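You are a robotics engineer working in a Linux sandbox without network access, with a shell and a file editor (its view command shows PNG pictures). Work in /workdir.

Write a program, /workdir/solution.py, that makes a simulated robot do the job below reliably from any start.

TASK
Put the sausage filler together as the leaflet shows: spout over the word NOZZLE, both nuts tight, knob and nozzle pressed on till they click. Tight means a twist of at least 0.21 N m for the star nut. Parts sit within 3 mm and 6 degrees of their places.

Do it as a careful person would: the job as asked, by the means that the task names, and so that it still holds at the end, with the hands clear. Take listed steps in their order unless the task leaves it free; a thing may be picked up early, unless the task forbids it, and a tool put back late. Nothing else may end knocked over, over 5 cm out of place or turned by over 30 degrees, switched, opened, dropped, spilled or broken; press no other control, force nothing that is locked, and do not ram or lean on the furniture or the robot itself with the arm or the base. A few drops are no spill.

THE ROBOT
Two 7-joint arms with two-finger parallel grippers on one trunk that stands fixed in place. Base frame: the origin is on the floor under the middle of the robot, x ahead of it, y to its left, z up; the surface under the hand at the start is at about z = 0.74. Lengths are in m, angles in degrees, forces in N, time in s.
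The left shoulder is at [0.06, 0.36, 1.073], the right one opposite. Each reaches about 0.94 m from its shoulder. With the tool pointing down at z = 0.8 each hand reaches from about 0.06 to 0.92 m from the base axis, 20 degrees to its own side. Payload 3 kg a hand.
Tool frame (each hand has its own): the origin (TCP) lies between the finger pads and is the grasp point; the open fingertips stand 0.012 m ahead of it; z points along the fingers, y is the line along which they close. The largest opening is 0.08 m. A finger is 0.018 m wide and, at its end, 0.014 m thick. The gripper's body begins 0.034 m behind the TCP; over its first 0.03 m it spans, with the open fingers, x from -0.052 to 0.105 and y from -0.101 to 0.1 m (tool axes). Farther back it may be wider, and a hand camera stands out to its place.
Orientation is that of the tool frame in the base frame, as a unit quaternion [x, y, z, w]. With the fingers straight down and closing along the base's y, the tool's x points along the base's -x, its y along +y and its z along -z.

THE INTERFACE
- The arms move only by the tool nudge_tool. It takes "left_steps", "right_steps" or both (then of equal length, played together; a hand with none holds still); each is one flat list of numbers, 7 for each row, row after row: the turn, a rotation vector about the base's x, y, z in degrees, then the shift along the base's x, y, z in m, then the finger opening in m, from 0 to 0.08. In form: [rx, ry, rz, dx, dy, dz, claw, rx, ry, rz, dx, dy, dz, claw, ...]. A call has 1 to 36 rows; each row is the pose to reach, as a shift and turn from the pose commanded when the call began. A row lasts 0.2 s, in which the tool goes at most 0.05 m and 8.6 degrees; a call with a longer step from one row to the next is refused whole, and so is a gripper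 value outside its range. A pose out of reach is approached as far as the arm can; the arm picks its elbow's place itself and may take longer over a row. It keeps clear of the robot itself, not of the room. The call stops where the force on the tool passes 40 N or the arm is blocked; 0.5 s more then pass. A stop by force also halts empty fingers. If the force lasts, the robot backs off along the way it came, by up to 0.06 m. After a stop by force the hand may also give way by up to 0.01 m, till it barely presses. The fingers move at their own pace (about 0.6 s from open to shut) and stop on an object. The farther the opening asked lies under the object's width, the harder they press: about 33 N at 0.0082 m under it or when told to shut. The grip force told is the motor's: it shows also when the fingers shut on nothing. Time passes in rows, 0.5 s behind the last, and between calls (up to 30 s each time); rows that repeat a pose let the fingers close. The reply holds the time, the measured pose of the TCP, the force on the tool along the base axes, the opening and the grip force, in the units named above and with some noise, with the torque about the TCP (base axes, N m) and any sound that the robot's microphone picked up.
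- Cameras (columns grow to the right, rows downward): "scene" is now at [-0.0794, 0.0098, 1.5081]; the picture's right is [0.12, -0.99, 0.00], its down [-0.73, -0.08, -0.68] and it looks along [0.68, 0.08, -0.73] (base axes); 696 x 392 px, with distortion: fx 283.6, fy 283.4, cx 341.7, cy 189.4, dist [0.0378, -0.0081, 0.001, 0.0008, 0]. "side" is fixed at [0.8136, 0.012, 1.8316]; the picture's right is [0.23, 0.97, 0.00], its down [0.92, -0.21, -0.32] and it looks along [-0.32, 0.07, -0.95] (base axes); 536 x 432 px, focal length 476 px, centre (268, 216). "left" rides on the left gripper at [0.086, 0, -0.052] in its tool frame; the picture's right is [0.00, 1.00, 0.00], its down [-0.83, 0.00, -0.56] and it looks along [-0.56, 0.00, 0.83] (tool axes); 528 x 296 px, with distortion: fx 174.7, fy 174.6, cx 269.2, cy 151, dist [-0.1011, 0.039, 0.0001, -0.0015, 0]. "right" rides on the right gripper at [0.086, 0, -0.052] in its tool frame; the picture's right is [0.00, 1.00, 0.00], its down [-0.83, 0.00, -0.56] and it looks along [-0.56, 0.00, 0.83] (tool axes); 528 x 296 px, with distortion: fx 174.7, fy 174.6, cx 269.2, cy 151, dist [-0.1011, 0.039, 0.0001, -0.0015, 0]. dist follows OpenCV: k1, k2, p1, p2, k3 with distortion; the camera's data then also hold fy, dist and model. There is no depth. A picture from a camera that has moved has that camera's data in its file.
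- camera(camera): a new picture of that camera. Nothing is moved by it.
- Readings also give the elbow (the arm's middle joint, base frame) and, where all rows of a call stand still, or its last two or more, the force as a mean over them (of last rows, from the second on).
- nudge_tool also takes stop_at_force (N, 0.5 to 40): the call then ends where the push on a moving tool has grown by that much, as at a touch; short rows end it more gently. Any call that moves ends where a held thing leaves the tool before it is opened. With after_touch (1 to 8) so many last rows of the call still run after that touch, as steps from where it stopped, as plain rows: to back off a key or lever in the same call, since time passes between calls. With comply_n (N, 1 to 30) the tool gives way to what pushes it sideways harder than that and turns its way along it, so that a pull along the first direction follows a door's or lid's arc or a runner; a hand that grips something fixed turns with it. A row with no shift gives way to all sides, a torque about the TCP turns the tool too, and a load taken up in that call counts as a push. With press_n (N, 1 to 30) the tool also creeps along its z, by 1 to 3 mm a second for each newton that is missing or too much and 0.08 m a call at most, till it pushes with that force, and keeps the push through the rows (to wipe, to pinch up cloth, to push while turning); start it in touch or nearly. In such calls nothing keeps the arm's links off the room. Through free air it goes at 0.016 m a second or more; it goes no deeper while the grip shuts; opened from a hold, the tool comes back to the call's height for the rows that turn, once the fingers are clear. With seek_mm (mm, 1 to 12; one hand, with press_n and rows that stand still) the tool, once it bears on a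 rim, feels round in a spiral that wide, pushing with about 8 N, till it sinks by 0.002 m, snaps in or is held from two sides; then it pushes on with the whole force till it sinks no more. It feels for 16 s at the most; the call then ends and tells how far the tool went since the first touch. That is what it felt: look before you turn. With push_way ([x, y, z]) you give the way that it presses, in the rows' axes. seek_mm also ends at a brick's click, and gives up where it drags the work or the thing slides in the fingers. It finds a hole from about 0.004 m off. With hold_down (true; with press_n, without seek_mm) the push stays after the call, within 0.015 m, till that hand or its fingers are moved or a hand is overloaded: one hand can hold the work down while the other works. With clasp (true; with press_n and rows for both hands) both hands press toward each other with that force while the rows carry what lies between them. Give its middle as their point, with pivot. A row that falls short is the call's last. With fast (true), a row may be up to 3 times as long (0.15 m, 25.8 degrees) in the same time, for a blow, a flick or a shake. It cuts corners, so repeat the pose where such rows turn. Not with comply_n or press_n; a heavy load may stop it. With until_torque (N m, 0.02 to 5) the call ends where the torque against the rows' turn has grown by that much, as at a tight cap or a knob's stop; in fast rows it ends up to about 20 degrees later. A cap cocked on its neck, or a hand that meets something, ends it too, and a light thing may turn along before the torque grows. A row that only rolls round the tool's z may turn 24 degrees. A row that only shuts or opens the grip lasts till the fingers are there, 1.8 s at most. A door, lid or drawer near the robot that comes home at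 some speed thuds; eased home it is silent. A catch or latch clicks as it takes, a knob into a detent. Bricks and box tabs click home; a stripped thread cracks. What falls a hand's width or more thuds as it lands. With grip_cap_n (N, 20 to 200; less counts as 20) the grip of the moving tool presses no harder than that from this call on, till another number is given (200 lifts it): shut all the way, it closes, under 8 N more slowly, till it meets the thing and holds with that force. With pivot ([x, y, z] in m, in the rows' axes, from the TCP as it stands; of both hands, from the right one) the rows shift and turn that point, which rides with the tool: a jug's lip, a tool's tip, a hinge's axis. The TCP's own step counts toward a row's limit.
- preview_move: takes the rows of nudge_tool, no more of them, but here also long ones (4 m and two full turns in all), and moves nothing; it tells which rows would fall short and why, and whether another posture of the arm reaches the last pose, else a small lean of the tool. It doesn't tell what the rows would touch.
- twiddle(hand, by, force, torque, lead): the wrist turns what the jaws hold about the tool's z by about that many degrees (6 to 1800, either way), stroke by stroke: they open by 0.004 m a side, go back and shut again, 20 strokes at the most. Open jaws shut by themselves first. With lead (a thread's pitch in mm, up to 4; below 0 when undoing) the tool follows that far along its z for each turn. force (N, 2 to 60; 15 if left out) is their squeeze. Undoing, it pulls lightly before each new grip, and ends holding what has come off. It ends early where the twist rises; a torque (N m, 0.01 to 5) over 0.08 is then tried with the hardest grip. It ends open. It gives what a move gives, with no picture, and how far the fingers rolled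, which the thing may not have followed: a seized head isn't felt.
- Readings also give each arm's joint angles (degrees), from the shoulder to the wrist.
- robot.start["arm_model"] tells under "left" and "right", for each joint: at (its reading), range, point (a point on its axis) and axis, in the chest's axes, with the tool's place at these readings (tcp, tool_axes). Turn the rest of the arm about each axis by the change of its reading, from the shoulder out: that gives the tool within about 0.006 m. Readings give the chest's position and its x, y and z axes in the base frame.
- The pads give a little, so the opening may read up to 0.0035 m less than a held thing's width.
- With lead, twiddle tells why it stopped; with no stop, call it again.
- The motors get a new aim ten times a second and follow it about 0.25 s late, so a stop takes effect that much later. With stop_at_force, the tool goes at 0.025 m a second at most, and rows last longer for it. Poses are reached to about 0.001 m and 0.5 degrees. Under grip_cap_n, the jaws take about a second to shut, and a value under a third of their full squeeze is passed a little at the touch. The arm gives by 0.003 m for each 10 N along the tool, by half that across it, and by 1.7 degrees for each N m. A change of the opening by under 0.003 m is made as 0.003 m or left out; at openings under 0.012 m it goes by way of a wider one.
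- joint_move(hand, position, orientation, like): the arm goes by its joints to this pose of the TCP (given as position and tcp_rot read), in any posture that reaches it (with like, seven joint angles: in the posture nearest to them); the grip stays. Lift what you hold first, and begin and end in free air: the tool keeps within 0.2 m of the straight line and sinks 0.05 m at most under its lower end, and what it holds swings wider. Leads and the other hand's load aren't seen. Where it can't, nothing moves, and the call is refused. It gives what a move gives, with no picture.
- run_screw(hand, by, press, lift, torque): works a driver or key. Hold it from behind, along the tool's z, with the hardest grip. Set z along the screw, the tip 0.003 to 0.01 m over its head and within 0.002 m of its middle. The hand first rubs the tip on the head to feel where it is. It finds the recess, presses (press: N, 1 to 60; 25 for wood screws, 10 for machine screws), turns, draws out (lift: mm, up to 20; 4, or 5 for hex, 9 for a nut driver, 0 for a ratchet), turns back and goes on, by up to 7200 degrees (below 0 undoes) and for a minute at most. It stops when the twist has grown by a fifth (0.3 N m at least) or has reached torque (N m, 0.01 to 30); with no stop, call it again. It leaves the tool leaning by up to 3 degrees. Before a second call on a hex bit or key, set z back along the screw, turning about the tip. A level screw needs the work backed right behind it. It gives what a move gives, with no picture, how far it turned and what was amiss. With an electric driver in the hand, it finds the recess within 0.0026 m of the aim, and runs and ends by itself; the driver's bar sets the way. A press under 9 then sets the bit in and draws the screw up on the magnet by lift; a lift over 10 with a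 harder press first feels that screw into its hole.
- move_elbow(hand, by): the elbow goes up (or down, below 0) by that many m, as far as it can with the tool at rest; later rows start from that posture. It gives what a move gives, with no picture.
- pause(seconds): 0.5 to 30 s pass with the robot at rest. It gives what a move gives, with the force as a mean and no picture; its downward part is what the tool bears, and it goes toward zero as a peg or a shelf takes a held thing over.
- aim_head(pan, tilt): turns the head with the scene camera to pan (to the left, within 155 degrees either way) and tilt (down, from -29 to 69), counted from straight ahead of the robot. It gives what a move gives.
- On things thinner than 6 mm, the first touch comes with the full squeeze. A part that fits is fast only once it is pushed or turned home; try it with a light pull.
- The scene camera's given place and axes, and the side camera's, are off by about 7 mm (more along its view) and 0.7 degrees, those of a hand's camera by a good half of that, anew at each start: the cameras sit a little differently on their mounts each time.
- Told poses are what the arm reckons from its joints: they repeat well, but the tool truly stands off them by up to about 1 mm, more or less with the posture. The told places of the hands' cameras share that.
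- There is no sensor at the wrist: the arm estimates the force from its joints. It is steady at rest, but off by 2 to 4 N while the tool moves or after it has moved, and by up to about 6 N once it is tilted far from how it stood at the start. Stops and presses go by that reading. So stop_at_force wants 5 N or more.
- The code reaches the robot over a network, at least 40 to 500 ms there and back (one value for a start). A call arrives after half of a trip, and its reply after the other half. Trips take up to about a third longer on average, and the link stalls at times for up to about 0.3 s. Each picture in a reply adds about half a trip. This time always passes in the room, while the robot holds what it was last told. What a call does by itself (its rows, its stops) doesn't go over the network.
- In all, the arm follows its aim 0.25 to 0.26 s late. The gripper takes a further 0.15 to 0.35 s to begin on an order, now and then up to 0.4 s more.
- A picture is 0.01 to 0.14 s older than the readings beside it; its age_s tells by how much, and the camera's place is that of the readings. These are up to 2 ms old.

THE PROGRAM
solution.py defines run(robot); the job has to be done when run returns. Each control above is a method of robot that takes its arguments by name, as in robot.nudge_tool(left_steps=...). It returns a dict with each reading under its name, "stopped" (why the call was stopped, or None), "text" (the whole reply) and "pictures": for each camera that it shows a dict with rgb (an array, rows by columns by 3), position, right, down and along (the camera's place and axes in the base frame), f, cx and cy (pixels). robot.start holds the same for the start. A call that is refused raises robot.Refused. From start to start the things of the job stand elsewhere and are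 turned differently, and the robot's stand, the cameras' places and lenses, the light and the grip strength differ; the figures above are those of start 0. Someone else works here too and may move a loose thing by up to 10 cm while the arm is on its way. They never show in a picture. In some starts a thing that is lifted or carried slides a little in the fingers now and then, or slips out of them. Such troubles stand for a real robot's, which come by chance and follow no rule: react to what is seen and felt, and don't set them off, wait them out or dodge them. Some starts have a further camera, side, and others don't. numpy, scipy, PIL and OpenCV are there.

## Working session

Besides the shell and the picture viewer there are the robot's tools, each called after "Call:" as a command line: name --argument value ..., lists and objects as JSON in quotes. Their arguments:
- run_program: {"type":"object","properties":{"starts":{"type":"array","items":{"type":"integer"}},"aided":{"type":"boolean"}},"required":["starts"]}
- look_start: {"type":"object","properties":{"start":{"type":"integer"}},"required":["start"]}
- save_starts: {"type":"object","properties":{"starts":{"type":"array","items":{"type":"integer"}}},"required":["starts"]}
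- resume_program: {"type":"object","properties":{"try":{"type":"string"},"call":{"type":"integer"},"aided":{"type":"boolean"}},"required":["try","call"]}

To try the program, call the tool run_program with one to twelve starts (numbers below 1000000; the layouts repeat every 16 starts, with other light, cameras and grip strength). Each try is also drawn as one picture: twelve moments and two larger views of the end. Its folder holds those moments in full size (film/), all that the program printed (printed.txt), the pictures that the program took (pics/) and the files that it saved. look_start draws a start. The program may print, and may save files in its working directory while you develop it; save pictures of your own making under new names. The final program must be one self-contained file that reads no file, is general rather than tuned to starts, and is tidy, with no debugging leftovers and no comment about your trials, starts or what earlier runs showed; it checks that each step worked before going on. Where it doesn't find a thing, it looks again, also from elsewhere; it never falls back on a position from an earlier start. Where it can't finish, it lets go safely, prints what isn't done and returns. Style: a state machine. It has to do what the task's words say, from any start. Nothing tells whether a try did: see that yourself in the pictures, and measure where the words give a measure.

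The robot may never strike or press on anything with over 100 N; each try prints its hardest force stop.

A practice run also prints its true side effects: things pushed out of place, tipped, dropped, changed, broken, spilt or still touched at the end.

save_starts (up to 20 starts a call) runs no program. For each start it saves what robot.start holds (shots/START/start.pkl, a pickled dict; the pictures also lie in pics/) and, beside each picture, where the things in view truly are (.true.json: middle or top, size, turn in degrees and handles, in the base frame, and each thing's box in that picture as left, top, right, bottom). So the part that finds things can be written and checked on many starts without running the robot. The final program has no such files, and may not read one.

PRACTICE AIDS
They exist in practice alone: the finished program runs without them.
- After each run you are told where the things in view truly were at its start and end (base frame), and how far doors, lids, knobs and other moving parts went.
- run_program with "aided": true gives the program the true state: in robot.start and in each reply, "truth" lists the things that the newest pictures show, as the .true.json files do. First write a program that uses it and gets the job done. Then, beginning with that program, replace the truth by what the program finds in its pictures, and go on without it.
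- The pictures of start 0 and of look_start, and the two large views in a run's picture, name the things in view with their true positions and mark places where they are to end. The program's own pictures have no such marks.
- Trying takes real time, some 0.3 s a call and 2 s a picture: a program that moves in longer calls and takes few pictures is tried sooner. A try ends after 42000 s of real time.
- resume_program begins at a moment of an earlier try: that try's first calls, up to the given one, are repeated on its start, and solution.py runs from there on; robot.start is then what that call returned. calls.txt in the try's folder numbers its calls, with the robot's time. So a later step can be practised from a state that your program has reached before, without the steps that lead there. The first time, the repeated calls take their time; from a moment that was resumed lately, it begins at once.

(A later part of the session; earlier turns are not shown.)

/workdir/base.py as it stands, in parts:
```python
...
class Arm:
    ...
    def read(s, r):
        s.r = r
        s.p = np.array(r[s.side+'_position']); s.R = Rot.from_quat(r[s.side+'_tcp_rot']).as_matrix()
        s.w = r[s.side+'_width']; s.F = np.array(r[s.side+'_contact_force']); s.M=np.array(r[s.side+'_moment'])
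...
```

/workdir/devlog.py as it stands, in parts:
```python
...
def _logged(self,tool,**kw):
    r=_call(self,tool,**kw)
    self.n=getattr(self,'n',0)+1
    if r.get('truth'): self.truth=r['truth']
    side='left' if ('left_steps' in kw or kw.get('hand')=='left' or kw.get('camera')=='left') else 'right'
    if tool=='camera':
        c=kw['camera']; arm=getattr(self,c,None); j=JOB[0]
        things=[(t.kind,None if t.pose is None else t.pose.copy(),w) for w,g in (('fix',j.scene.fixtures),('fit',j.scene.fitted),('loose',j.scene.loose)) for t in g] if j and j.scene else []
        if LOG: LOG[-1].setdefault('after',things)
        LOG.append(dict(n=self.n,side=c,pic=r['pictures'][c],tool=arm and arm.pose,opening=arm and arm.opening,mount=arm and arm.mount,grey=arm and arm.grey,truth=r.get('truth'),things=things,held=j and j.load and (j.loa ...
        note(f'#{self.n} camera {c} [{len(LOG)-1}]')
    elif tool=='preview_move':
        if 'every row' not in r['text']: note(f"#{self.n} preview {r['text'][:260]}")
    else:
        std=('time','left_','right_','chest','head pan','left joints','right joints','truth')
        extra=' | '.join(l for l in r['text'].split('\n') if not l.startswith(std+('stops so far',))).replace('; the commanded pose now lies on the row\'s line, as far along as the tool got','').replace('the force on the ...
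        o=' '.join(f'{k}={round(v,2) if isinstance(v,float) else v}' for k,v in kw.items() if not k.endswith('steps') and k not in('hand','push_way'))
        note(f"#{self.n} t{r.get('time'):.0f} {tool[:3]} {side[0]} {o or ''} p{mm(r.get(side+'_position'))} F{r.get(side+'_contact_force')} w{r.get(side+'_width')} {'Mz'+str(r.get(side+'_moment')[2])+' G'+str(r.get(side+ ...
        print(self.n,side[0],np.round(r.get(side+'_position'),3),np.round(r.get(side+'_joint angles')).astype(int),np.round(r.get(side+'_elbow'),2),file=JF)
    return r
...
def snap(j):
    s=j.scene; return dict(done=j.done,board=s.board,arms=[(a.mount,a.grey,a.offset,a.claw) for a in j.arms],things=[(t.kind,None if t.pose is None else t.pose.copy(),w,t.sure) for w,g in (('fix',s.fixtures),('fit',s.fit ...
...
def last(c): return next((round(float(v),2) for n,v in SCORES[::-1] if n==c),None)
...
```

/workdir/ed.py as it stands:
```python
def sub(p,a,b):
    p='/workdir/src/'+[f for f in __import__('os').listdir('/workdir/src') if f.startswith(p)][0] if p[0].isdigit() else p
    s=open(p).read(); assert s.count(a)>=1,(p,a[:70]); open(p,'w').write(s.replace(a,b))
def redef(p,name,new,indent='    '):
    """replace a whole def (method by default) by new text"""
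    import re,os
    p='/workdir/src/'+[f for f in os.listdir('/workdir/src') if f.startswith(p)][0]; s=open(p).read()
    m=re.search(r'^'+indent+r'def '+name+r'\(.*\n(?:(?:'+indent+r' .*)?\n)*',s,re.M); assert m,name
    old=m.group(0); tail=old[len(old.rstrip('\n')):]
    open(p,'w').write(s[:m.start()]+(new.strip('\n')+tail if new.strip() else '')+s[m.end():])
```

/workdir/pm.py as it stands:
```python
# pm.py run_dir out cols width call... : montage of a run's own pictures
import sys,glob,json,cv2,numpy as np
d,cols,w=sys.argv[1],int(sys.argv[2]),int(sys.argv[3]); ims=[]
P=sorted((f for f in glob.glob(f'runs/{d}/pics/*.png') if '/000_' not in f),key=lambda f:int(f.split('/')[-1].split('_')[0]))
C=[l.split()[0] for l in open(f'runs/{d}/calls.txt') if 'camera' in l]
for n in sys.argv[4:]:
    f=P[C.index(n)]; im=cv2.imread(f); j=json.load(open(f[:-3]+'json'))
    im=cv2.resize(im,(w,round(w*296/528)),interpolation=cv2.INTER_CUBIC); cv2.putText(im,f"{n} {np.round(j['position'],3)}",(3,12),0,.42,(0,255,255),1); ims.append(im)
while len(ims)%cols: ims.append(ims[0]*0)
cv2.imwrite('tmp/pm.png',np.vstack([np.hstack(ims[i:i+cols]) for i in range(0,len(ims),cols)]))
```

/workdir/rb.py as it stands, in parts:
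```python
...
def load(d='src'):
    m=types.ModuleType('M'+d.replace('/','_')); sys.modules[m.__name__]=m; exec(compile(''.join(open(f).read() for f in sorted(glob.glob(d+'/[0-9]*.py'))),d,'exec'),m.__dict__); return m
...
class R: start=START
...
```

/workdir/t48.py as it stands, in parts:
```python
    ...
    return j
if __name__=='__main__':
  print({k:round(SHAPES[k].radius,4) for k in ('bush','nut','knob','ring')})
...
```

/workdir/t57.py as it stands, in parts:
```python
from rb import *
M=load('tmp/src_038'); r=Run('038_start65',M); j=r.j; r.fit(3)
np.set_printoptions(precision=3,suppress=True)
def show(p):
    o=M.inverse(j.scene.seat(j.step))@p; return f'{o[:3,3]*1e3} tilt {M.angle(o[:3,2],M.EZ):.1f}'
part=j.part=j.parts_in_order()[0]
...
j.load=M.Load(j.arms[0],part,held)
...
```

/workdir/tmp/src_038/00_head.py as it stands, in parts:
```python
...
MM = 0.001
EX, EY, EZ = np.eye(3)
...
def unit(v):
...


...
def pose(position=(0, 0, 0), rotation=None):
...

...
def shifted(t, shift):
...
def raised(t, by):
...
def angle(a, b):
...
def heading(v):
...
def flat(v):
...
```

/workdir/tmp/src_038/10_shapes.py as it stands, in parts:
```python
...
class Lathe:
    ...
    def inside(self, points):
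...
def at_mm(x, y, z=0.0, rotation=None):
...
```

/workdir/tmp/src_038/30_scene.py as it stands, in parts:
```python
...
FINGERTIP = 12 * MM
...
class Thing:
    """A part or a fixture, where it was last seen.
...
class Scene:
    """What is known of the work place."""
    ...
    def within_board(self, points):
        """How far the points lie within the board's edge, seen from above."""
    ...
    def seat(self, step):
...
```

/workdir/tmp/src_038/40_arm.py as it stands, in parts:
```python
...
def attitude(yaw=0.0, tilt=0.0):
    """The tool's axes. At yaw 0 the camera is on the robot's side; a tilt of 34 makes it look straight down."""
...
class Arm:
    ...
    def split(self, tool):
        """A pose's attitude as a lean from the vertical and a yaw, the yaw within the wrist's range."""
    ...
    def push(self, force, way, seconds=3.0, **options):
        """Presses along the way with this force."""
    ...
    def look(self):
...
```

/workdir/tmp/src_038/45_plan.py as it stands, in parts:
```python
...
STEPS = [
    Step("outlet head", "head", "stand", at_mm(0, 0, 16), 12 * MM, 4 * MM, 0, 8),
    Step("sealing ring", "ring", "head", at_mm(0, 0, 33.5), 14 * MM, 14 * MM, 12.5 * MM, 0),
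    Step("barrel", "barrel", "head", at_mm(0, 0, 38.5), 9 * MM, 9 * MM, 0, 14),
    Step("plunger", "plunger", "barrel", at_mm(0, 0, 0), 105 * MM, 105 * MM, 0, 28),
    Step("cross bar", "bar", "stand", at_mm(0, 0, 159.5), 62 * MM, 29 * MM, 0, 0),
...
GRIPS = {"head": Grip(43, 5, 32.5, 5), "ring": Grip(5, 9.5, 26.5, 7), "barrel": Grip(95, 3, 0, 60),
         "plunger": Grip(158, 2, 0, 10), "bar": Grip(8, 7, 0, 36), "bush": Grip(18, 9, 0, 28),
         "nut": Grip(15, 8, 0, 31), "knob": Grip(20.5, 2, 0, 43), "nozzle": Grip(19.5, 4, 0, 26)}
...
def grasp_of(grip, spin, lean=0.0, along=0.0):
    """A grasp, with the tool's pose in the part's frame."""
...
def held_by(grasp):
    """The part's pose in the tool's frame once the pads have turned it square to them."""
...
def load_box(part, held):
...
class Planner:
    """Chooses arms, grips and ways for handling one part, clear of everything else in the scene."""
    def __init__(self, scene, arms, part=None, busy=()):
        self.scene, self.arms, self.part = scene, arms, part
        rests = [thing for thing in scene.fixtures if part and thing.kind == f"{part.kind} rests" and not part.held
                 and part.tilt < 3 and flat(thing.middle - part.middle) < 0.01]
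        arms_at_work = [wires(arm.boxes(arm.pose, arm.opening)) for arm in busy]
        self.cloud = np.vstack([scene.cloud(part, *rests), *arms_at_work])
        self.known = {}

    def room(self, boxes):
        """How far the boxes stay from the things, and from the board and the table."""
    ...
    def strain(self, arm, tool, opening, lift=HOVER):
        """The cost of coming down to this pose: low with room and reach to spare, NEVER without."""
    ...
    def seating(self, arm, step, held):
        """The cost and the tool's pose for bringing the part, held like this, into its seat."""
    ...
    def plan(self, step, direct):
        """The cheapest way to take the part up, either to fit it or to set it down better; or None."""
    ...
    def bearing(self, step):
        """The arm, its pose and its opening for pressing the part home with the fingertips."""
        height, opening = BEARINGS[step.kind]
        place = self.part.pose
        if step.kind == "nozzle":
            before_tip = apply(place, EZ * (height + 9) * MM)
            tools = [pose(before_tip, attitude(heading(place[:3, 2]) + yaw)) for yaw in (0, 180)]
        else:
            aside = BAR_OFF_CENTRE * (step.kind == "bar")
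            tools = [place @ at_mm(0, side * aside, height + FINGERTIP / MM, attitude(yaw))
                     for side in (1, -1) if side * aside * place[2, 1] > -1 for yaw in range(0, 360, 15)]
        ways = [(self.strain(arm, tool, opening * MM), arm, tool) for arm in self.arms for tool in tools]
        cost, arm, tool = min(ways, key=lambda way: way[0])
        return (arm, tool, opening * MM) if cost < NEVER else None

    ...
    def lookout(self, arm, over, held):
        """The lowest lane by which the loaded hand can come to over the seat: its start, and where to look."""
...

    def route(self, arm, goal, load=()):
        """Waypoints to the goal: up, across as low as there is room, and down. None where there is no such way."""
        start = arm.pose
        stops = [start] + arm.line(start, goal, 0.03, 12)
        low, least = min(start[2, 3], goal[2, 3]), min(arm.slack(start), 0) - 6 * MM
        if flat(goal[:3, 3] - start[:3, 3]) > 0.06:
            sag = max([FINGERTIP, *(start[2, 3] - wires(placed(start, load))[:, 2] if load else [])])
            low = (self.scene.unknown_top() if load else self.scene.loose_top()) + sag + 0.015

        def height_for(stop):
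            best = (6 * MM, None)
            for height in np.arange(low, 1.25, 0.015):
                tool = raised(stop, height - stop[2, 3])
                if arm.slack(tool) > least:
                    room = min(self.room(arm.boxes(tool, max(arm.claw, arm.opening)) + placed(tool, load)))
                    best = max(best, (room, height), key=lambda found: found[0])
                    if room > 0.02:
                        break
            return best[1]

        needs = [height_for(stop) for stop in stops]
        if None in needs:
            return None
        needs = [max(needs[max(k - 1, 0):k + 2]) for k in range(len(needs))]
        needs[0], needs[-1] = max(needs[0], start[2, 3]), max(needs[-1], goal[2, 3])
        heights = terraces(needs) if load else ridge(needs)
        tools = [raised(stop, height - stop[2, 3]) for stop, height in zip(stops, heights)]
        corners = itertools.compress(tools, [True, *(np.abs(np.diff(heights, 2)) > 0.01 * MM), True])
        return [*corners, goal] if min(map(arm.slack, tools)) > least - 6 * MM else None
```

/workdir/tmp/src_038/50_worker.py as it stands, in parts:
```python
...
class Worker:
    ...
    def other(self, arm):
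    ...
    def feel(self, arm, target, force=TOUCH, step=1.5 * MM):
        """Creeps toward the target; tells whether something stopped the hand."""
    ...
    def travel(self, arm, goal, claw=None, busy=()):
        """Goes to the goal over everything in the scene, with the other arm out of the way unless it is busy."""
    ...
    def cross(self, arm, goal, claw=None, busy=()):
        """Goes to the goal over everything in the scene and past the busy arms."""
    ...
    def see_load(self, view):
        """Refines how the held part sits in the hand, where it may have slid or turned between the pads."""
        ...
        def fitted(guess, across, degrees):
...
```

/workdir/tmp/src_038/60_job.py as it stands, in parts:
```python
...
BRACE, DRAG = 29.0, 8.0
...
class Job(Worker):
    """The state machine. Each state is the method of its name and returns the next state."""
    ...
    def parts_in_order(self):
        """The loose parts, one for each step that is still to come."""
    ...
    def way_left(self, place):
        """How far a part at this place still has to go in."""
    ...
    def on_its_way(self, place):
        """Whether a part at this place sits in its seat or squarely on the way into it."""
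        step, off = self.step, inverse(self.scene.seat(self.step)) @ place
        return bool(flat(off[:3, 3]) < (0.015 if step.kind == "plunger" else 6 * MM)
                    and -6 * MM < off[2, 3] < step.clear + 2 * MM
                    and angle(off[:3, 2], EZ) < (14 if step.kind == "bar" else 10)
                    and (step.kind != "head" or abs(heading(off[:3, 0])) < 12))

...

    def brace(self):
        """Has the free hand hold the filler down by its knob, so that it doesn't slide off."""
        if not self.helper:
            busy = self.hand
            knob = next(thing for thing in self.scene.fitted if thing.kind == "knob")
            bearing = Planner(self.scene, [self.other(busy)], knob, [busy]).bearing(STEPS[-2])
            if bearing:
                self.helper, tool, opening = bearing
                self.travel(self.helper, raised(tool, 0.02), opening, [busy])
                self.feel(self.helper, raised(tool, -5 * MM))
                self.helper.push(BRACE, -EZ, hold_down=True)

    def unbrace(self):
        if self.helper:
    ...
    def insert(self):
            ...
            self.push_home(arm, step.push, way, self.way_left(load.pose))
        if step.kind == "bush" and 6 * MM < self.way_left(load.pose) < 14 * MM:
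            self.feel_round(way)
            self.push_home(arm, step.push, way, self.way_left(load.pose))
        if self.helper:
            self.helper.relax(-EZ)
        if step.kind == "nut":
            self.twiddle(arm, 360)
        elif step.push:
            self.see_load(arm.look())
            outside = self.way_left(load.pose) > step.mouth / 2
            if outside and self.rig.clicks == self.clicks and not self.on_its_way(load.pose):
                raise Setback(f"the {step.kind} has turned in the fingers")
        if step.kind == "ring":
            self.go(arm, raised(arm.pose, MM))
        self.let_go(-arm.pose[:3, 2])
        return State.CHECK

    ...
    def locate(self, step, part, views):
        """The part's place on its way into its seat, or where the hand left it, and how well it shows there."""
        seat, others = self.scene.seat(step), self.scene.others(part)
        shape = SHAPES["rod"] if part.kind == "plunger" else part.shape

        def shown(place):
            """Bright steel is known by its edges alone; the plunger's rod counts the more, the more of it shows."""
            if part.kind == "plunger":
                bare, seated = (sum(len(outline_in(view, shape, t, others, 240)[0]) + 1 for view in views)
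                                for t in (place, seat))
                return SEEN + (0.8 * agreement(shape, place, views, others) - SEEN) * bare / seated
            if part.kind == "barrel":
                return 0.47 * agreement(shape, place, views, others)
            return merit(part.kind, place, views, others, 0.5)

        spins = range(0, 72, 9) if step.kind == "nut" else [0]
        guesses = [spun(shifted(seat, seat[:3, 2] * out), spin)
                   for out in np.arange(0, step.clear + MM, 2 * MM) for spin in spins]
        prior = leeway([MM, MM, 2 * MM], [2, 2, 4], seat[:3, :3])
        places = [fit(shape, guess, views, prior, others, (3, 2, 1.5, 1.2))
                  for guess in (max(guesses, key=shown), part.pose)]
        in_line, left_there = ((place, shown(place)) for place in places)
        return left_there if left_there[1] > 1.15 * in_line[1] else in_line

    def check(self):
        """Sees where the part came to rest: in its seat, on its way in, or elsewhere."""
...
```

```bash
cd /workdir
awk '$2>1330 {printf "%s:%d:%s ", $1,$2,substr($4,1,1)}' runs/038_start70/calls.txt; echo; awk '/camera/ {printf "%s:%d ", $1,$2}' runs/038_start74/calls.txt | cut -c1-1100
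```

```text
710:1333:n 711:1335:n 712:1335:c 713:1337:n 714:1337:p 715:1342:n 716:1343:n 717:1343:c 718:1345:n 719:1347:n 720:1348:n 721:1348:c 722:1349:n 723:1350:n 724:1351:n 725:1355:n 726:1356:n 727:1356:c 728:1358:n 729:1358:p 730:1362:n 731:1363:n 732:1363:c 733:1365:n 734:1366:n 735:1367:n 736:1367:c 737:1369:n 738:1370:n 739:1371:n 740:1376:n 741:1378:n 742:1378:c 743:1380:n 744:1380:p 745:1384:n 746:1384:c 747:1386:n 748:1386:c 749:1387:n 750:1387:c 751:1388:n 752:1389:n 753:1392:n 754:1394:n 755:1396:n 756:1396:c 757:1397:p 758:1402:n 759:1403:c 760:1407:n 761:1408:n 762:1409:n 763:1409:c 764:1411:n 765:1412:n 766:1412:c 767:1414:n 768:1418:n 769:1419:n 770:1421:n 771:1421:c 772:1423:n 773:1426:n 774:1426:c 775:1426:p 776:1429:n 777:1429:c 778:1429:p 779:1432:n 780:1432:c 781:1441:p 782:1444:n 783:1444:p 784:1448:n 785:1448:c 786:1450:n 787:1450:c 788:1451:n 789:1451:c 790:1452:n 791:1453:n 792:1456:n 793:1458:n 794:1460:n 795:1460:c 796:1461:p 797:1465:n 798:1466:n 799:1466:c 800:1467:n 801:1468:c 802:1470:n 803:1471:n 804:1473:n 805:1476:n 806:1476:p 807:1481:n 808:1482:c 809:1482:p 810:1484:n 811:1484:c 812:1484:p 813:1487:n 814:1487:c 815:1487:p 816:1491:n 817:1491:p 818:1498:n 819:1498:c 820:1499:n 821:1499:c 822:1500:n 823:1500:c 824:1501:n 825:1502:n 826:1505:n 827:1507:n 828:1509:n 829:1509:c 830:1509:p 831:1514:n 832:1514:c 833:1516:n 834:1516:c 835:1520:n 836:1520:c 837:1522:n 838:1523:n 839:1523:c 840:1527:n 841:1528:n 842:1530:n 843:1531:n 844:1533:n 845:1534:n 846:1534:c 847:1536:n 848:1539:n 849:1539:c 850:1540:p 851:1543:n 852:1543:c 853:1543:p 854:1546:n 855:1546:c 856:1547:p 857:1551:n 858:1554:n 859:1555:n 860:1556:n 861:1559:n 862:1559:c 863:1560:p 864:1562:n 865:1562:c 866:1563:p 867:1565:n 868:1566:c 869:1567:p 870:1570:n 871:1574:n 872:1575:n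 873:1576:n 874:1578:n 875:1579:c 876:1579:p 877:1582:n 878:1582:c 879:1582:p 880:1585:n 881:1585:c 882:1589:p 883:1592:n 884:1592:c 885:1592:p 886:1595:n 887:1595:c 888:1595:p 889:1600:n 890:1600:c 891:1605:p 892:1610:n 893:1611:n 
4:8 6:11 8:14 10:20 12:23 14:27 16:29 19:37 21:40 23:46 25:49 27:52 29:55 35:91 39:96 43:102 47:113 51:118 55:124 61:136 64:140 67:144 71:151 74:154 77:159 82:185 84:188 86:190 92:202 98:214 101:218 104:223 108:232 111:253 114:259 117:263 120:273 122:276 124:278 130:290 134:301 138:309 141:312 148:323 151:329 154:334 157:340 170:370 172:373 174:375 180:387 186:400 189:407 192:412 195:416 198:424 202:430 206:437 209:450 211:452 213:454 218:464 222:470 224:473 231:486 234:490 237:495 240:532 243:536 246:541 249:545 252:551 255:555 258:562 261:566 264:570 267:574 272:583 275:587 278:593 281:597 284:601 287:605 293:619 297:623 301:629 304:643 306:646 308:648 314:659 318:665 320:667 327:681 330:685 333:689 336:723 339:728 342:734 346:743 349:748 352:752 355:758 358:762 361:767 364:770 369:779 372:783 375:790 378:794 381:798 384:801 390:817 394:824 397:828 400:839 402:841 404:844 410:855 414:861 416:863 423:877 426:881 429:885 432:921 435:926 438:930 441:935 444:940 447:944 450:951 453:955 456:959 459:963 464:973 467:977 470:983 473:988 476:992 479:995 486:1013 489:1019 493:1025 496:1037 4
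```

```bash
cd /workdir && python3 pm.py 038_start70 3 440 795 799 801 808 832 839 846 849 852
```

```text
(no output)
```

View /workdir/tmp/pm.png

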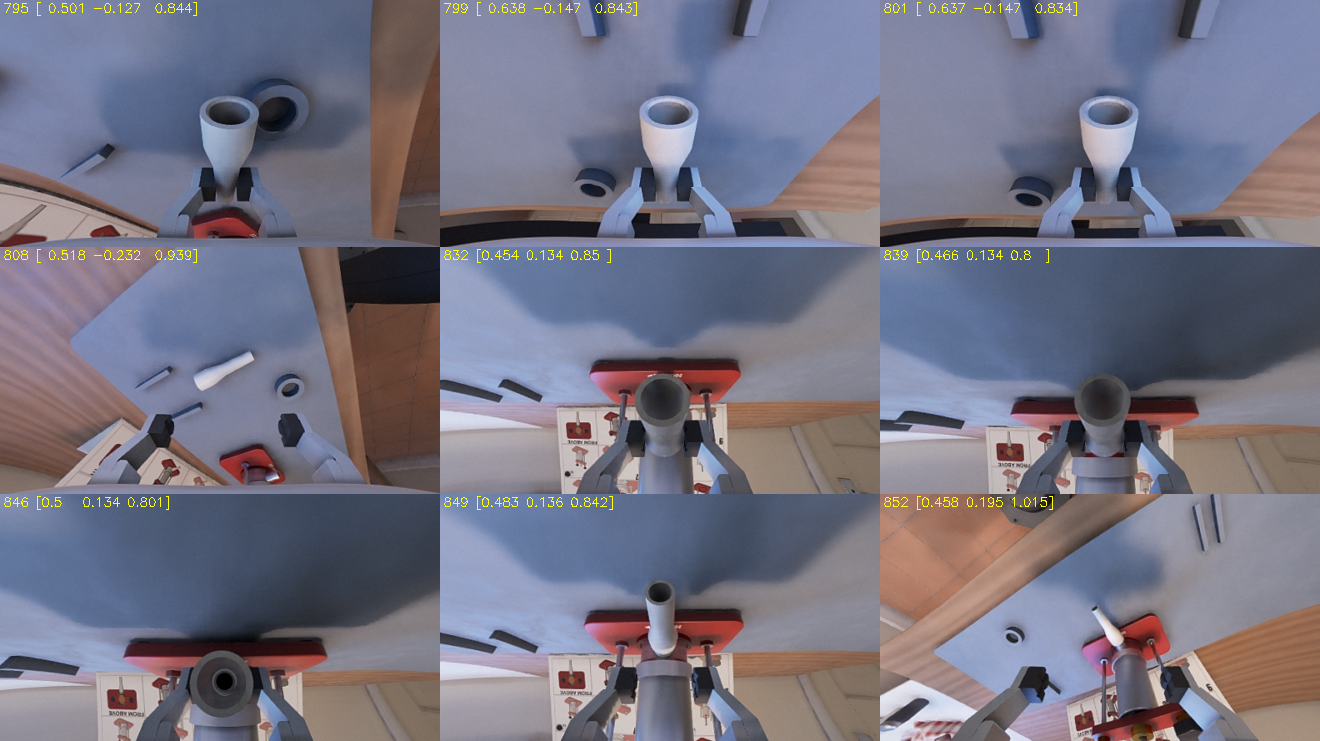

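```bash
cd /workdir && export OMP_NUM_THREADS=1
cat > t58.py <<'E'
from rb import *
import sys
M=load(sys.argv[1] if sys.argv[1:] else 'src')
def job(S):
    j=M.Job(R()); g={w:[] for w in('fix','fit','loose')}
    for k,p,w,s in S['things']: t=M.Thing(k,None if p is None else np.array(p)); t.sure=s; g[w].append(t)
    sc=M.Scene(np.array(S['board']),g['fix'][0].pose,g['fit'][0].pose); sc.fixtures,sc.fitted,sc.loose,sc.stand=g['fix'],g['fit'],g['loose'],g['fit'][0]
    j.scene=sc; j.done=S['done']; return j
def put(j,arm,t,w):
    j.rig.readings[arm.side+'_position']=t[:3,3].copy(); j.rig.readings[arm.side+'_tcp_rot']=M.Rotation.from_matrix(t[:3,:3]).as_quat(); j.rig.readings[arm.side+'_width']=w
seen={}
for d in sorted(glob.glob('runs/03[127]_start*/snap.pkl')):
    k=int(d.split('start')[1].split('/')[0])%16
    S=[s for s in pickle.load(open(d,'rb')).values() if s['done']==9]
    if S: seen[k]=S[-1]
if __name__=='__main__':
  for k in sorted(seen):
    j=job(seen[k]); sc=j.scene; noz=sc.loose[0]; out=f'{k} {np.round(sc.stand.pose[:2,3],2)}'
    for arm in j.arms:
        for a in j.arms: put(j,a,M.pose(M.PARKED*(1,a.sign,1),M.attitude()),.08)
        held=M.held_by(M.grasp_of(M.GRIPS['nozzle'],180,62)); c,t=M.Planner(sc,j.arms,noz).seating(arm,j.step,held)
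        out+=f' | {arm.side[0]} seat {c:.0f}'
        if c==M.NEVER: continue
        put(j,arm,M.raised(M.shifted(t,sc.seat(j.step)[:3,2]*.031),.05),.025); h=j.other(arm)
        for part,step in ((sc.fitted[9],M.STEPS[8]),(sc.fitted[7],M.STEPS[6]),(sc.fitted[8],M.STEPS[7])):
            P=M.Planner(sc,[h],part,[arm]); b=P.bearing(step)
            out+=f' {part.kind} '+(f'{P.strain(*b):.0f}' if b else '--')
    print(out)
E
python3 t58.py
```

```text
0 [0.59 0.03] | l seat 5 knob 2 nut 4 nut 4 | r seat 5 knob 2 nut 4 nut 3
1 [0.64 0.03] | l seat 4 knob 2 nut 3 nut 4 | r seat 4 knob 2 nut 3 nut 3
2 [ 0.49 -0.07] | l seat 6 knob 2 nut 4 nut 3 | r seat 6 knob 2 nut 5 nut 3
3 [ 0.7  -0.02] | l seat 4 knob 2 nut 4 nut 5 | r seat 4 knob 3 nut 7 nut 4
4 [ 0.65 -0.02] | l seat 4 knob 2 nut 3 nut 4 | r seat 4 knob 2 nut 4 nut 4
5 [ 0.54 -0.07] | l seat 6 knob 2 nut 4 nut 3 | r seat 6 knob 2 nut 5 nut 4
6 [0.65 0.13] | l seat 4 knob -- nut 4 nut -- | r seat 4 knob 2 nut 3 nut 3
7 [0.64 0.03] | l seat 4 knob 2 nut 4 nut 4 | r seat 4 knob 2 nut 4 nut 3
8 [0.55 0.03] | l seat 6 knob 2 nut 4 nut 4 | r seat 5 knob 2 nut 4 nut 3
9 [ 0.54 -0.02] | l seat 5 knob 2 nut 4 nut 4 | r seat 5 knob 2 nut 4 nut 3
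10 [0.5  0.13] | l seat inf | r seat 6 knob 2 nut 4 nut 3
11 [0.5  0.03] | l seat 6 knob 2 nut 4 nut 4 | r seat 6 knob 2 nut 4 nut 3
12 [0.55 0.13] | l seat 6 knob 3 nut 4 nut 5 | r seat 5 knob 2 nut 3 nut 4
13 [0.65 0.03] | l seat 4 knob 2 nut 4 nut 5 | r seat 4 knob 2 nut 4 nut 3
14 [0.6  0.03] | l seat 5 knob 2 nut 4 nut 5 | r seat 5 knob 2 nut 5 nut 4
15 [0.54 0.03] | l seat 5 knob 2 nut 4 nut 4 | r seat 5 knob 2 nut 4 nut 3
```

```bash
cd /workdir && python3 pm.py 038_start74 3 440 124 130 134 148 154 174 180 189 224
```

```text
(no output)
```

View /workdir/tmp/pm.png

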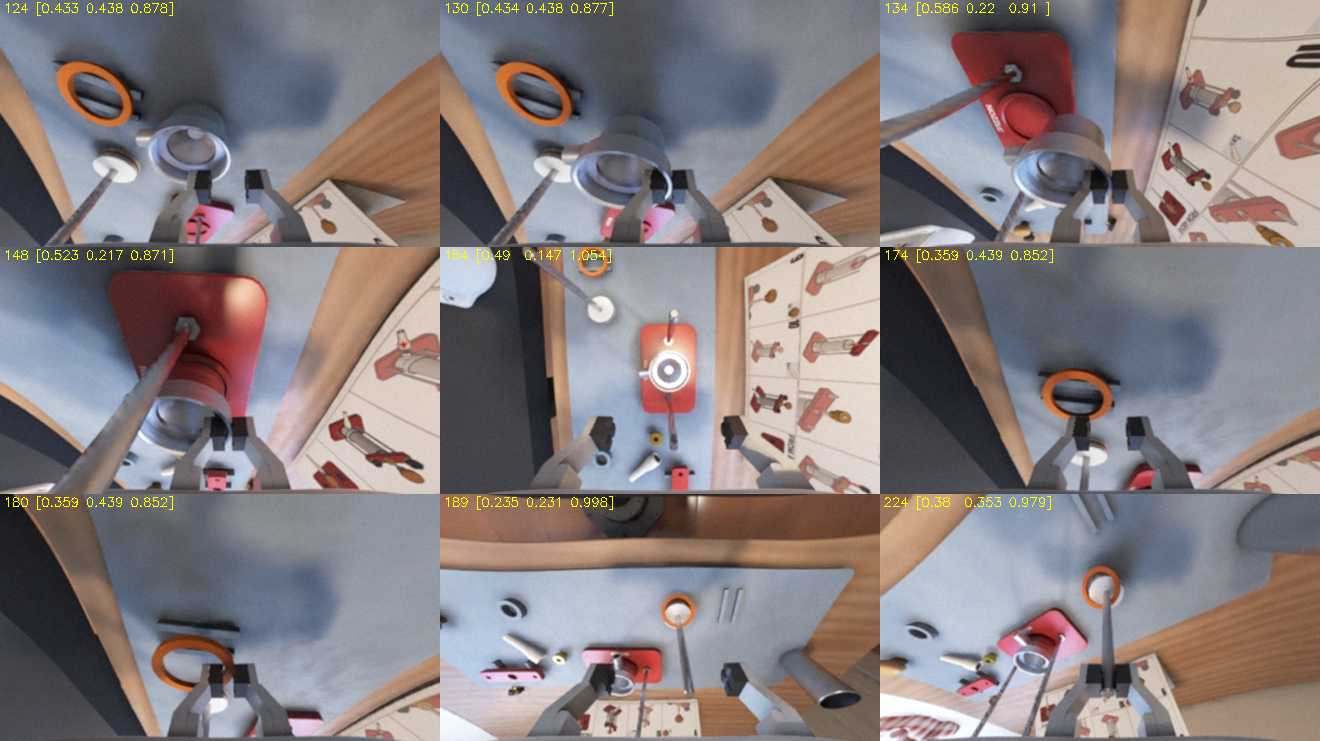

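```bash
cd /workdir && export OMP_NUM_THREADS=1
python3 - <<'E'
from ed import *
sub('60','''        return bool(flat(off[:3, 3]) < (0.015 if step.kind == "plunger" else 6 * MM)
                    and -6 * MM < off[2, 3] < step.clear + 2 * MM
                    and angle(off[:3, 2], EZ) < (14 if step.kind == "bar" else 10)
''','''        # Only the plunger's rod shows, and a piston this near to the barrel's axis can only be inside.
        aside, under = (0.035, 0.025) if step.kind == "plunger" else (6 * MM, 6 * MM)
        return bool(flat(off[:3, 3]) < aside and -under < off[2, 3] < step.clear + 2 * MM
                    and angle(off[:3, 2], EZ) < (14 if step.kind in ("bar", "plunger") else 10)
''')
sub('60','''        elif step.push:
            self.see_load(arm.look())
''','''        elif step.push and step.kind != "plunger":
            self.see_load(arm.look())
''')
sub('60','''        in_line, left_there = ((place, shown(place)) for place in places)
''','''        in_line, left_there = ((place, shown(place)) for place in places)
        if part.kind == "plunger" and self.on_its_way(places[1]) and self.way_left(places[1]) < step.mouth - 6 * MM:
            return in_line
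''')
redef('60','brace','''    def brace(self):
        """Has the free hand hold the filler down by its knob, or else by a nut, so that it doesn't slide off."""
        busy = self.hand
        for step, part in reversed(list(zip(STEPS, self.scene.fitted[1:]))):
            if self.helper or step.kind not in ("knob", "nut"):
                break
            bearing = Planner(self.scene, [self.other(busy)], part, [busy]).bearing(step)
            if bearing:
                self.helper, tool, opening = bearing
                self.travel(self.helper, raised(tool, 0.02), opening, [busy])
                self.feel(self.helper, raised(tool, -5 * MM))
                self.helper.push(BRACE, -EZ, hold_down=True)
''')
sub('45','''            tools = [place @ at_mm(0, side * aside, height + FINGERTIP / MM, attitude(yaw))
                     for side in (1, -1) if side * aside * place[2, 1] > -1 for yaw in range(0, 360, 15)]
        ways = [(self.strain(arm, tool, opening * MM), arm, tool) for arm in self.arms for tool in tools]
''','''            leans = (0, 10, -10) if step.kind == "knob" else (0,)
            tools = [place @ at_mm(0, side * aside, height, attitude(yaw, lean)) @ pose(-EZ * FINGERTIP)
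                     for side in (1, -1) if side * aside * place[2, 1] > -1
                     for yaw in range(0, 360, 15) for lean in leans]
        ways = [(self.strain(arm, tool, opening * MM) + angle(tool[:3, 2], -EZ) / 2, arm, tool)
                for arm in self.arms for tool in tools]
''')
E
sed -i "s/M=load('tmp\/src_038')/M=load('src')/" t57.py; python3 t57.py | tail -2; python3 t58.py | sed -n '7p;13p'
cat > t59.py <<'E'
from t58 import *
import time
for d in sorted(glob.glob('runs/037_start*/snap.pkl'))[:12]:
    SN=pickle.load(open(d,'rb')); last={s['done']:s for s in SN.values()}; out=d[14:16]
    for k in (0,1,2,3,4):
        if k not in last: continue
        j=job(last[k]); part=j.parts_in_order()[0]; P=M.Planner(j.scene,j.arms,part)
        for a in j.arms: put(j,a,M.pose(M.PARKED*(1,a.sign,1),M.attitude()),.08)
        c=P.plan(j.step,True)
        if not c: continue
        arm=c.arm; held=M.held_by(c.grasp); t0=M.raised(part.pose@c.grasp.pose,.025); put(j,arm,t0,c.grasp.width); arm.claw=0
        jt=list(j.rig.readings[arm.side+'_joint angles']); jt[6]=arm.sign*(arm.split(t0)[1]-M.heading(t0[:3,3]-arm.shoulder)); j.rig.readings[arm.side+'_joint angles']=jt
        part.held=True; P=M.Planner(j.scene,j.arms,part); t=P.seating(arm,j.step,held)[1]
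        lane=P.lookout(arm,M.raised(t,j.step.clear-j.step.short+.015),held)[0]
        T=time.time(); r=P.route(arm,lane,[M.load_box(part,held)]); T=time.time()-T
        z=lambda t:round(((t@held)[2,3]-j.scene.board_top)*1e3)
        if r: out+=f' | {part.kind[:4]} {z(t0)}^{max(map(z,r))}>{z(lane)} L{sum(M.flat((a-b)[:3,3]) for a,b in zip([t0]+r,r))*100:.0f}'+(f' {T:.1f}s' if T>1 else '')
    print(out,flush=True)
E
timeout 500 python3 t59.py
```

```text
[ 0.978 -0.605 -0.819] tilt 0.6 0.34240881159419134 True
[ 0.978 -0.605 -0.819] tilt 0.6 0.34240881159419134 True
6 [0.65 0.13] | l seat 4 knob 3 nut 4 nut -- | r seat 4 knob 2 nut 3 nut 3
12 [0.55 0.13] | l seat 6 knob 3 nut 4 nut 5 | r seat 5 knob 2 nut 3 nut 4
52 | head 25^135>58 L26 | ring 33^165>139 L24 | barr 25^79>79 L37 | plun 25^175>175 L38 | bar 25^239>237 L18
53 | head 25^135>58 L26 | ring 33^195>139 L24 | barr 25^79>79 L34 | plun 25^175>175 L9 | bar 39^240>237 L28
54 | head 25^210>58 L23 | ring 33^195>138 L25 | barr 25^120>94 L33
55 | head 25^135>58 L26 | ring 33^139>139 L20 | barr 25^94>94 L34 | plun 25^175>175 L34 | bar 39^240>236 L28
56 | head 25^135>58 L26 | ring 33^138>138 L20 | barr 25^93>93 L11 | plun 25^174>174 L33 | bar 39^240>236 L28
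57 | head 25^210>58 L22 | ring 33^199>199 L24 | barr 25^195>79 L43 | plun 25^175>175 L28 | bar 39^240>237 L28
58 | head 25^195>58 L26 | ring 33^195>139 L23 | barr 25^90>79 L37 | plun 25^175>175 L12 | bar 39^240>236 L28
59 | head 25^135>58 L26 | ring 33^165>139 L23 | barr 25^79>79 L36 | plun 25^174>174 L39 | bar 39^240>236 L28
60 | head 25^135>58 L23 | ring 25^138>138 L2 | barr 25^78>78 L4 | plun 25^174>174 L40 | bar 39^240>236 L28
61 | head 25^135>58 L26 | ring 33^165>139 L24 | barr 25^94>94 L36 | plun 25^175>175 L23 | bar 39^240>236 L29
62 | head 25^135>58 L26 | ring 33^165>139 L24 | barr 25^90>79 L35 | plun 25^175>175 L36 | bar 39^240>237 L26
63 | head 25^135>58 L26 | ring 33^139>139 L20 | barr 25^78>78 L34 | plun 25^174>174 L31 | bar 39^240>236 L28
```

```bash
cd /workdir && export OMP_NUM_THREADS=1 && python3 - <<'E'
from ed import *
sub('45','''    def route(self, arm, goal, load=()):
        """Waypoints to the goal: up, across as low as there is room, and down. None where there is no such way."""
        start = arm.pose
        stops = [start] + arm.line(start, goal, 0.03, 12)
        low, least''','''    def route(self, arm, goal, load=()):
        """Waypoints to the goal, or None. A load goes round a tall thing rather than over it, if the board has room."""
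        start, straight = arm.pose, self.route_by(arm, [goal], load)

        def climb(tools):
            length = sum(flat((a - b)[:3, 3]) for a, b in zip([start, *tools], tools))
            return max(tool[2, 3] for tool in tools) + 0.15 * length

        if not (load and straight) or max(tool[2, 3] for tool in straight) < max(start[2, 3], goal[2, 3]) + 0.02:
            return straight
        routes, line = [straight], arm.line(start, goal, 0.01, 4)
        sideways = unit(np.cross(EZ, goal[:3, 3] - start[:3, 3]))
        for shares, bow in itertools.product(((0.5,), (0.15, 0.85)), (-0.14, -0.07, 0.07, 0.14)):
            bends = [shifted(line[int(share * len(line))], sideways * bow) for share in shares]
            if all(self.scene.within_board((bend @ load[0][0])[:3, 3]) > 0.03 for bend in bends):
                routes.append(self.route_by(arm, [*bends, goal], load))
        return min(filter(None, routes), key=climb)

    def route_by(self, arm, bends, load):
        """Waypoints over the bends to the last of them: up, across as low as there is room, and down; or None."""
        start, goal = arm.pose, bends[-1]
        stops, turning = [start], {0}
        for bend in bends:
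            stops += arm.line(stops[-1], bend, 0.03, 12)
            turning.add(len(stops) - 1)
        low, least''')
sub('45','''        corners = itertools.compress(tools, [True, *(np.abs(np.diff(heights, 2)) > 0.01 * MM), True])
        return [*corners, goal] if min(map(arm.slack, tools)) > least - 6 * MM else None
''','''        turning.update(np.flatnonzero(np.abs(np.diff(heights, 2)) > 0.01 * MM) + 1)
        return [*(tools[k] for k in sorted(turning)), goal] if min(map(arm.slack, tools)) > least - 6 * MM else None
''')
E
timeout 560 python3 t59.py
```

```text
52 | head 25^60>58 L29 1.4s | ring 33^165>139 L24 1.6s | barr 25^79>79 L37 | plun 25^175>175 L38 | bar 25^239>237 L18
53 | head 25^135>58 L26 1.7s | ring 33^165>139 L28 1.6s | barr 25^79>79 L34 | plun 25^175>175 L9 | bar 39^240>237 L28
54 | head 25^180>58 L27 1.4s | ring 33^165>138 L29 1.6s | barr 25^120>94 L33 1.4s
55 | head 25^58>58 L29 1.3s | ring 33^139>139 L20 | barr 25^94>94 L34 | plun 25^175>175 L34 | bar 39^240>236 L28
56 | head 25^135>58 L26 2.7s | ring 33^138>138 L20 | barr 25^93>93 L11 | plun 25^174>174 L33 | bar 39^240>236 L28
57 | head 25^210>58 L22 1.6s | ring 33^199>199 L24 | barr 25^195>79 L43 1.9s | plun 25^175>175 L28 | bar 39^240>237 L28
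58 | head 25^195>58 L26 1.8s | ring 33^195>139 L23 1.9s | barr 25^90>79 L37 | plun 25^175>175 L12 | bar 39^240>236 L28
59 | head 25^58>58 L29 1.4s | ring 33^165>139 L23 1.5s | barr 25^79>79 L36 | plun 25^174>174 L39 | bar 39^240>236 L28
60 | head 25^135>58 L23 1.7s | ring 25^138>138 L2 | barr 25^78>78 L4 | plun 25^174>174 L40 | bar 39^240>236 L28
61 | head 25^60>58 L29 1.4s | ring 33^165>139 L24 1.5s | barr 25^94>94 L36 | plun 25^175>175 L23 | bar 39^240>236 L29
62 | head 25^60>58 L29 1.6s | ring 33^165>139 L24 1.6s | barr 25^90>79 L35 | plun 25^175>175 L36 | bar 39^240>237 L26
63 | head 25^60>58 L29 1.7s | ring 33^139>139 L20 | barr 25^78>78 L34 | plun 25^174>174 L31 | bar 39^240>236 L28
```

```bash
cd /workdir && export OMP_NUM_THREADS=1 && awk 'length>120' src/*.py | head; python3 t55.py; md5sum solution.py tmp/solution_038.py; wc -l src/*.py; diff <(cat src/[0-9]*.py) tmp/solution_038.py
```

```text
634f152c8e270e092e71f2f9b35d5190  solution.py
634f152c8e270e092e71f2f9b35d5190  tmp/solution_038.py
   112 src/00_head.py
   169 src/10_shapes.py
    62 src/15_parts.py
   209 src/20_view.py
   147 src/25_calib.py
   178 src/30_scene.py
   248 src/35_find.py
   223 src/40_arm.py
   453 src/45_plan.py
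   384 src/50_worker.py
   748 src/60_job.py
  2933 total
1706,1711c1706,1708
<             leans = (0, 10, -10) if step.kind == "knob" else (0,)
<             tools = [place @ at_mm(0, side * aside, height, attitude(yaw, lean)) @ pose(-EZ * FINGERTIP)
<                      for side in (1, -1) if side * aside * place[2, 1] > -1
<                      for yaw in range(0, 360, 15) for lean in leans]
<         ways = [(self.strain(arm, tool, opening * MM) + angle(tool[:3, 2], -EZ) / 2, arm, tool)
<                 for arm in self.arms for tool in tools]
---
>             tools = [place @ at_mm(0, side * aside, height + FINGERTIP / MM, attitude(yaw))
>                      for side in (1, -1) if side * aside * place[2, 1] > -1 for yaw in range(0, 360, 15)]
>         ways = [(self.strain(arm, tool, opening * MM), arm, tool) for arm in self.arms for tool in tools]
1751,1774c1748,1750
<         """Waypoints to the goal, or None. A load goes round a tall thing rather than over it, if the board has room."""
<         start, straight = arm.pose, self.route_by(arm, [goal], load)
< 
<         def climb(tools):
<             length = sum(flat((a - b)[:3, 3]) for a, b in zip([start, *tools], tools))
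<             return max(tool[2, 3] for tool in tools) + 0.15 * length
< 
<         if not (load and straight) or max(tool[2, 3] for tool in straight) < max(start[2, 3], goal[2, 3]) + 0.02:
<             return straight
<         routes, line = [straight], arm.line(start, goal, 0.01, 4)
<         sideways = unit(np.cross(EZ, goal[:3, 3] - start[:3, 3]))
<         for shares, bow in itertools.product(((0.5,), (0.15, 0.85)), (-0.14, -0.07, 0.07, 0.14)):
<             bends = [shifted(line[int(share * len(line))], sideways * bow) for share in shares]
<             if all(self.scene.within_board((bend @ load[0][0])[:3, 3]) > 0.03 for bend in bends):
<                 routes.append(self.route_by(arm, [*bends, goal], load))
<         return min(filter(None, routes), key=climb)
< 
<     def route_by(self, arm, bends, load):
<         """Waypoints over the bends to the last of them: up, across as low as there is room, and down; or None."""
<         start, goal = arm.pose, bends[-1]
<         stops, turning = [start], {0}
<         for bend in bends:
<             stops += arm.line(stops[-1], bend, 0.03, 12)
<             turning.add(len(stops) - 1)
---
>         """Waypoints to the goal: up, across as low as there is room, and down. None where there is no such way."""
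>         start = arm.pose
>         stops = [start] + arm.line(start, goal, 0.03, 12)
1798,1799c1774,1775
<         turning.update(np.flatnonzero(np.abs(np.diff(heights, 2)) > 0.01 * MM) + 1)
<         return [*(tools[k] for k in sorted(turning)), goal] if min(map(arm.slack, tools)) > least - 6 * MM else None
---
>         corners = itertools.compress(tools, [True, *(np.abs(np.diff(heights, 2)) > 0.01 * MM), True])
>         return [*corners, goal] if min(map(arm.slack, tools)) > least - 6 * MM else None
2497,2500c2473,2475
<         # Only the plunger's rod shows, and a piston this near to the barrel's axis can only be inside.
<         aside, under = (0.035, 0.025) if step.kind == "plunger" else (6 * MM, 6 * MM)
<         return bool(flat(off[:3, 3]) < aside and -under < off[2, 3] < step.clear + 2 * MM
<                     and angle(off[:3, 2], EZ) < (14 if step.kind in ("bar", "plunger") else 10)
---
>         return bool(flat(off[:3, 3]) < (0.015 if step.kind == "plunger" else 6 * MM)
>                     and -6 * MM < off[2, 3] < step.clear + 2 * MM
>                     and angle(off[:3, 2], EZ) < (14 if step.kind == "bar" else 10)
2552,2557c2527,2531
<         """Has the free hand hold the filler down by its knob, or else by a nut, so that it doesn't slide off."""
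<         busy = self.hand
<         for step, part in reversed(list(zip(STEPS, self.scene.fitted[1:]))):
<             if self.helper or step.kind not in ("knob", "nut"):
<                 break
<             bearing = Planner(self.scene, [self.other(busy)], part, [busy]).bearing(step)
---
>         """Has the free hand hold the filler down by its knob, so that it doesn't slide off."""
>         if not self.helper:
>             busy = self.hand
>             knob = next(thing for thing in self.scene.fitted if thing.kind == "knob")
>             bearing = Planner(self.scene, [self.other(busy)], knob, [busy]).bearing(STEPS[-2])
2593c2567
<         elif step.push and step.kind != "plunger":
---
>         elif step.push:
2683,2684d2656
<         if part.kind == "plunger" and self.on_its_way(places[1]) and self.way_left(places[1]) < step.mouth - 6 * MM:
<             return in_line
```

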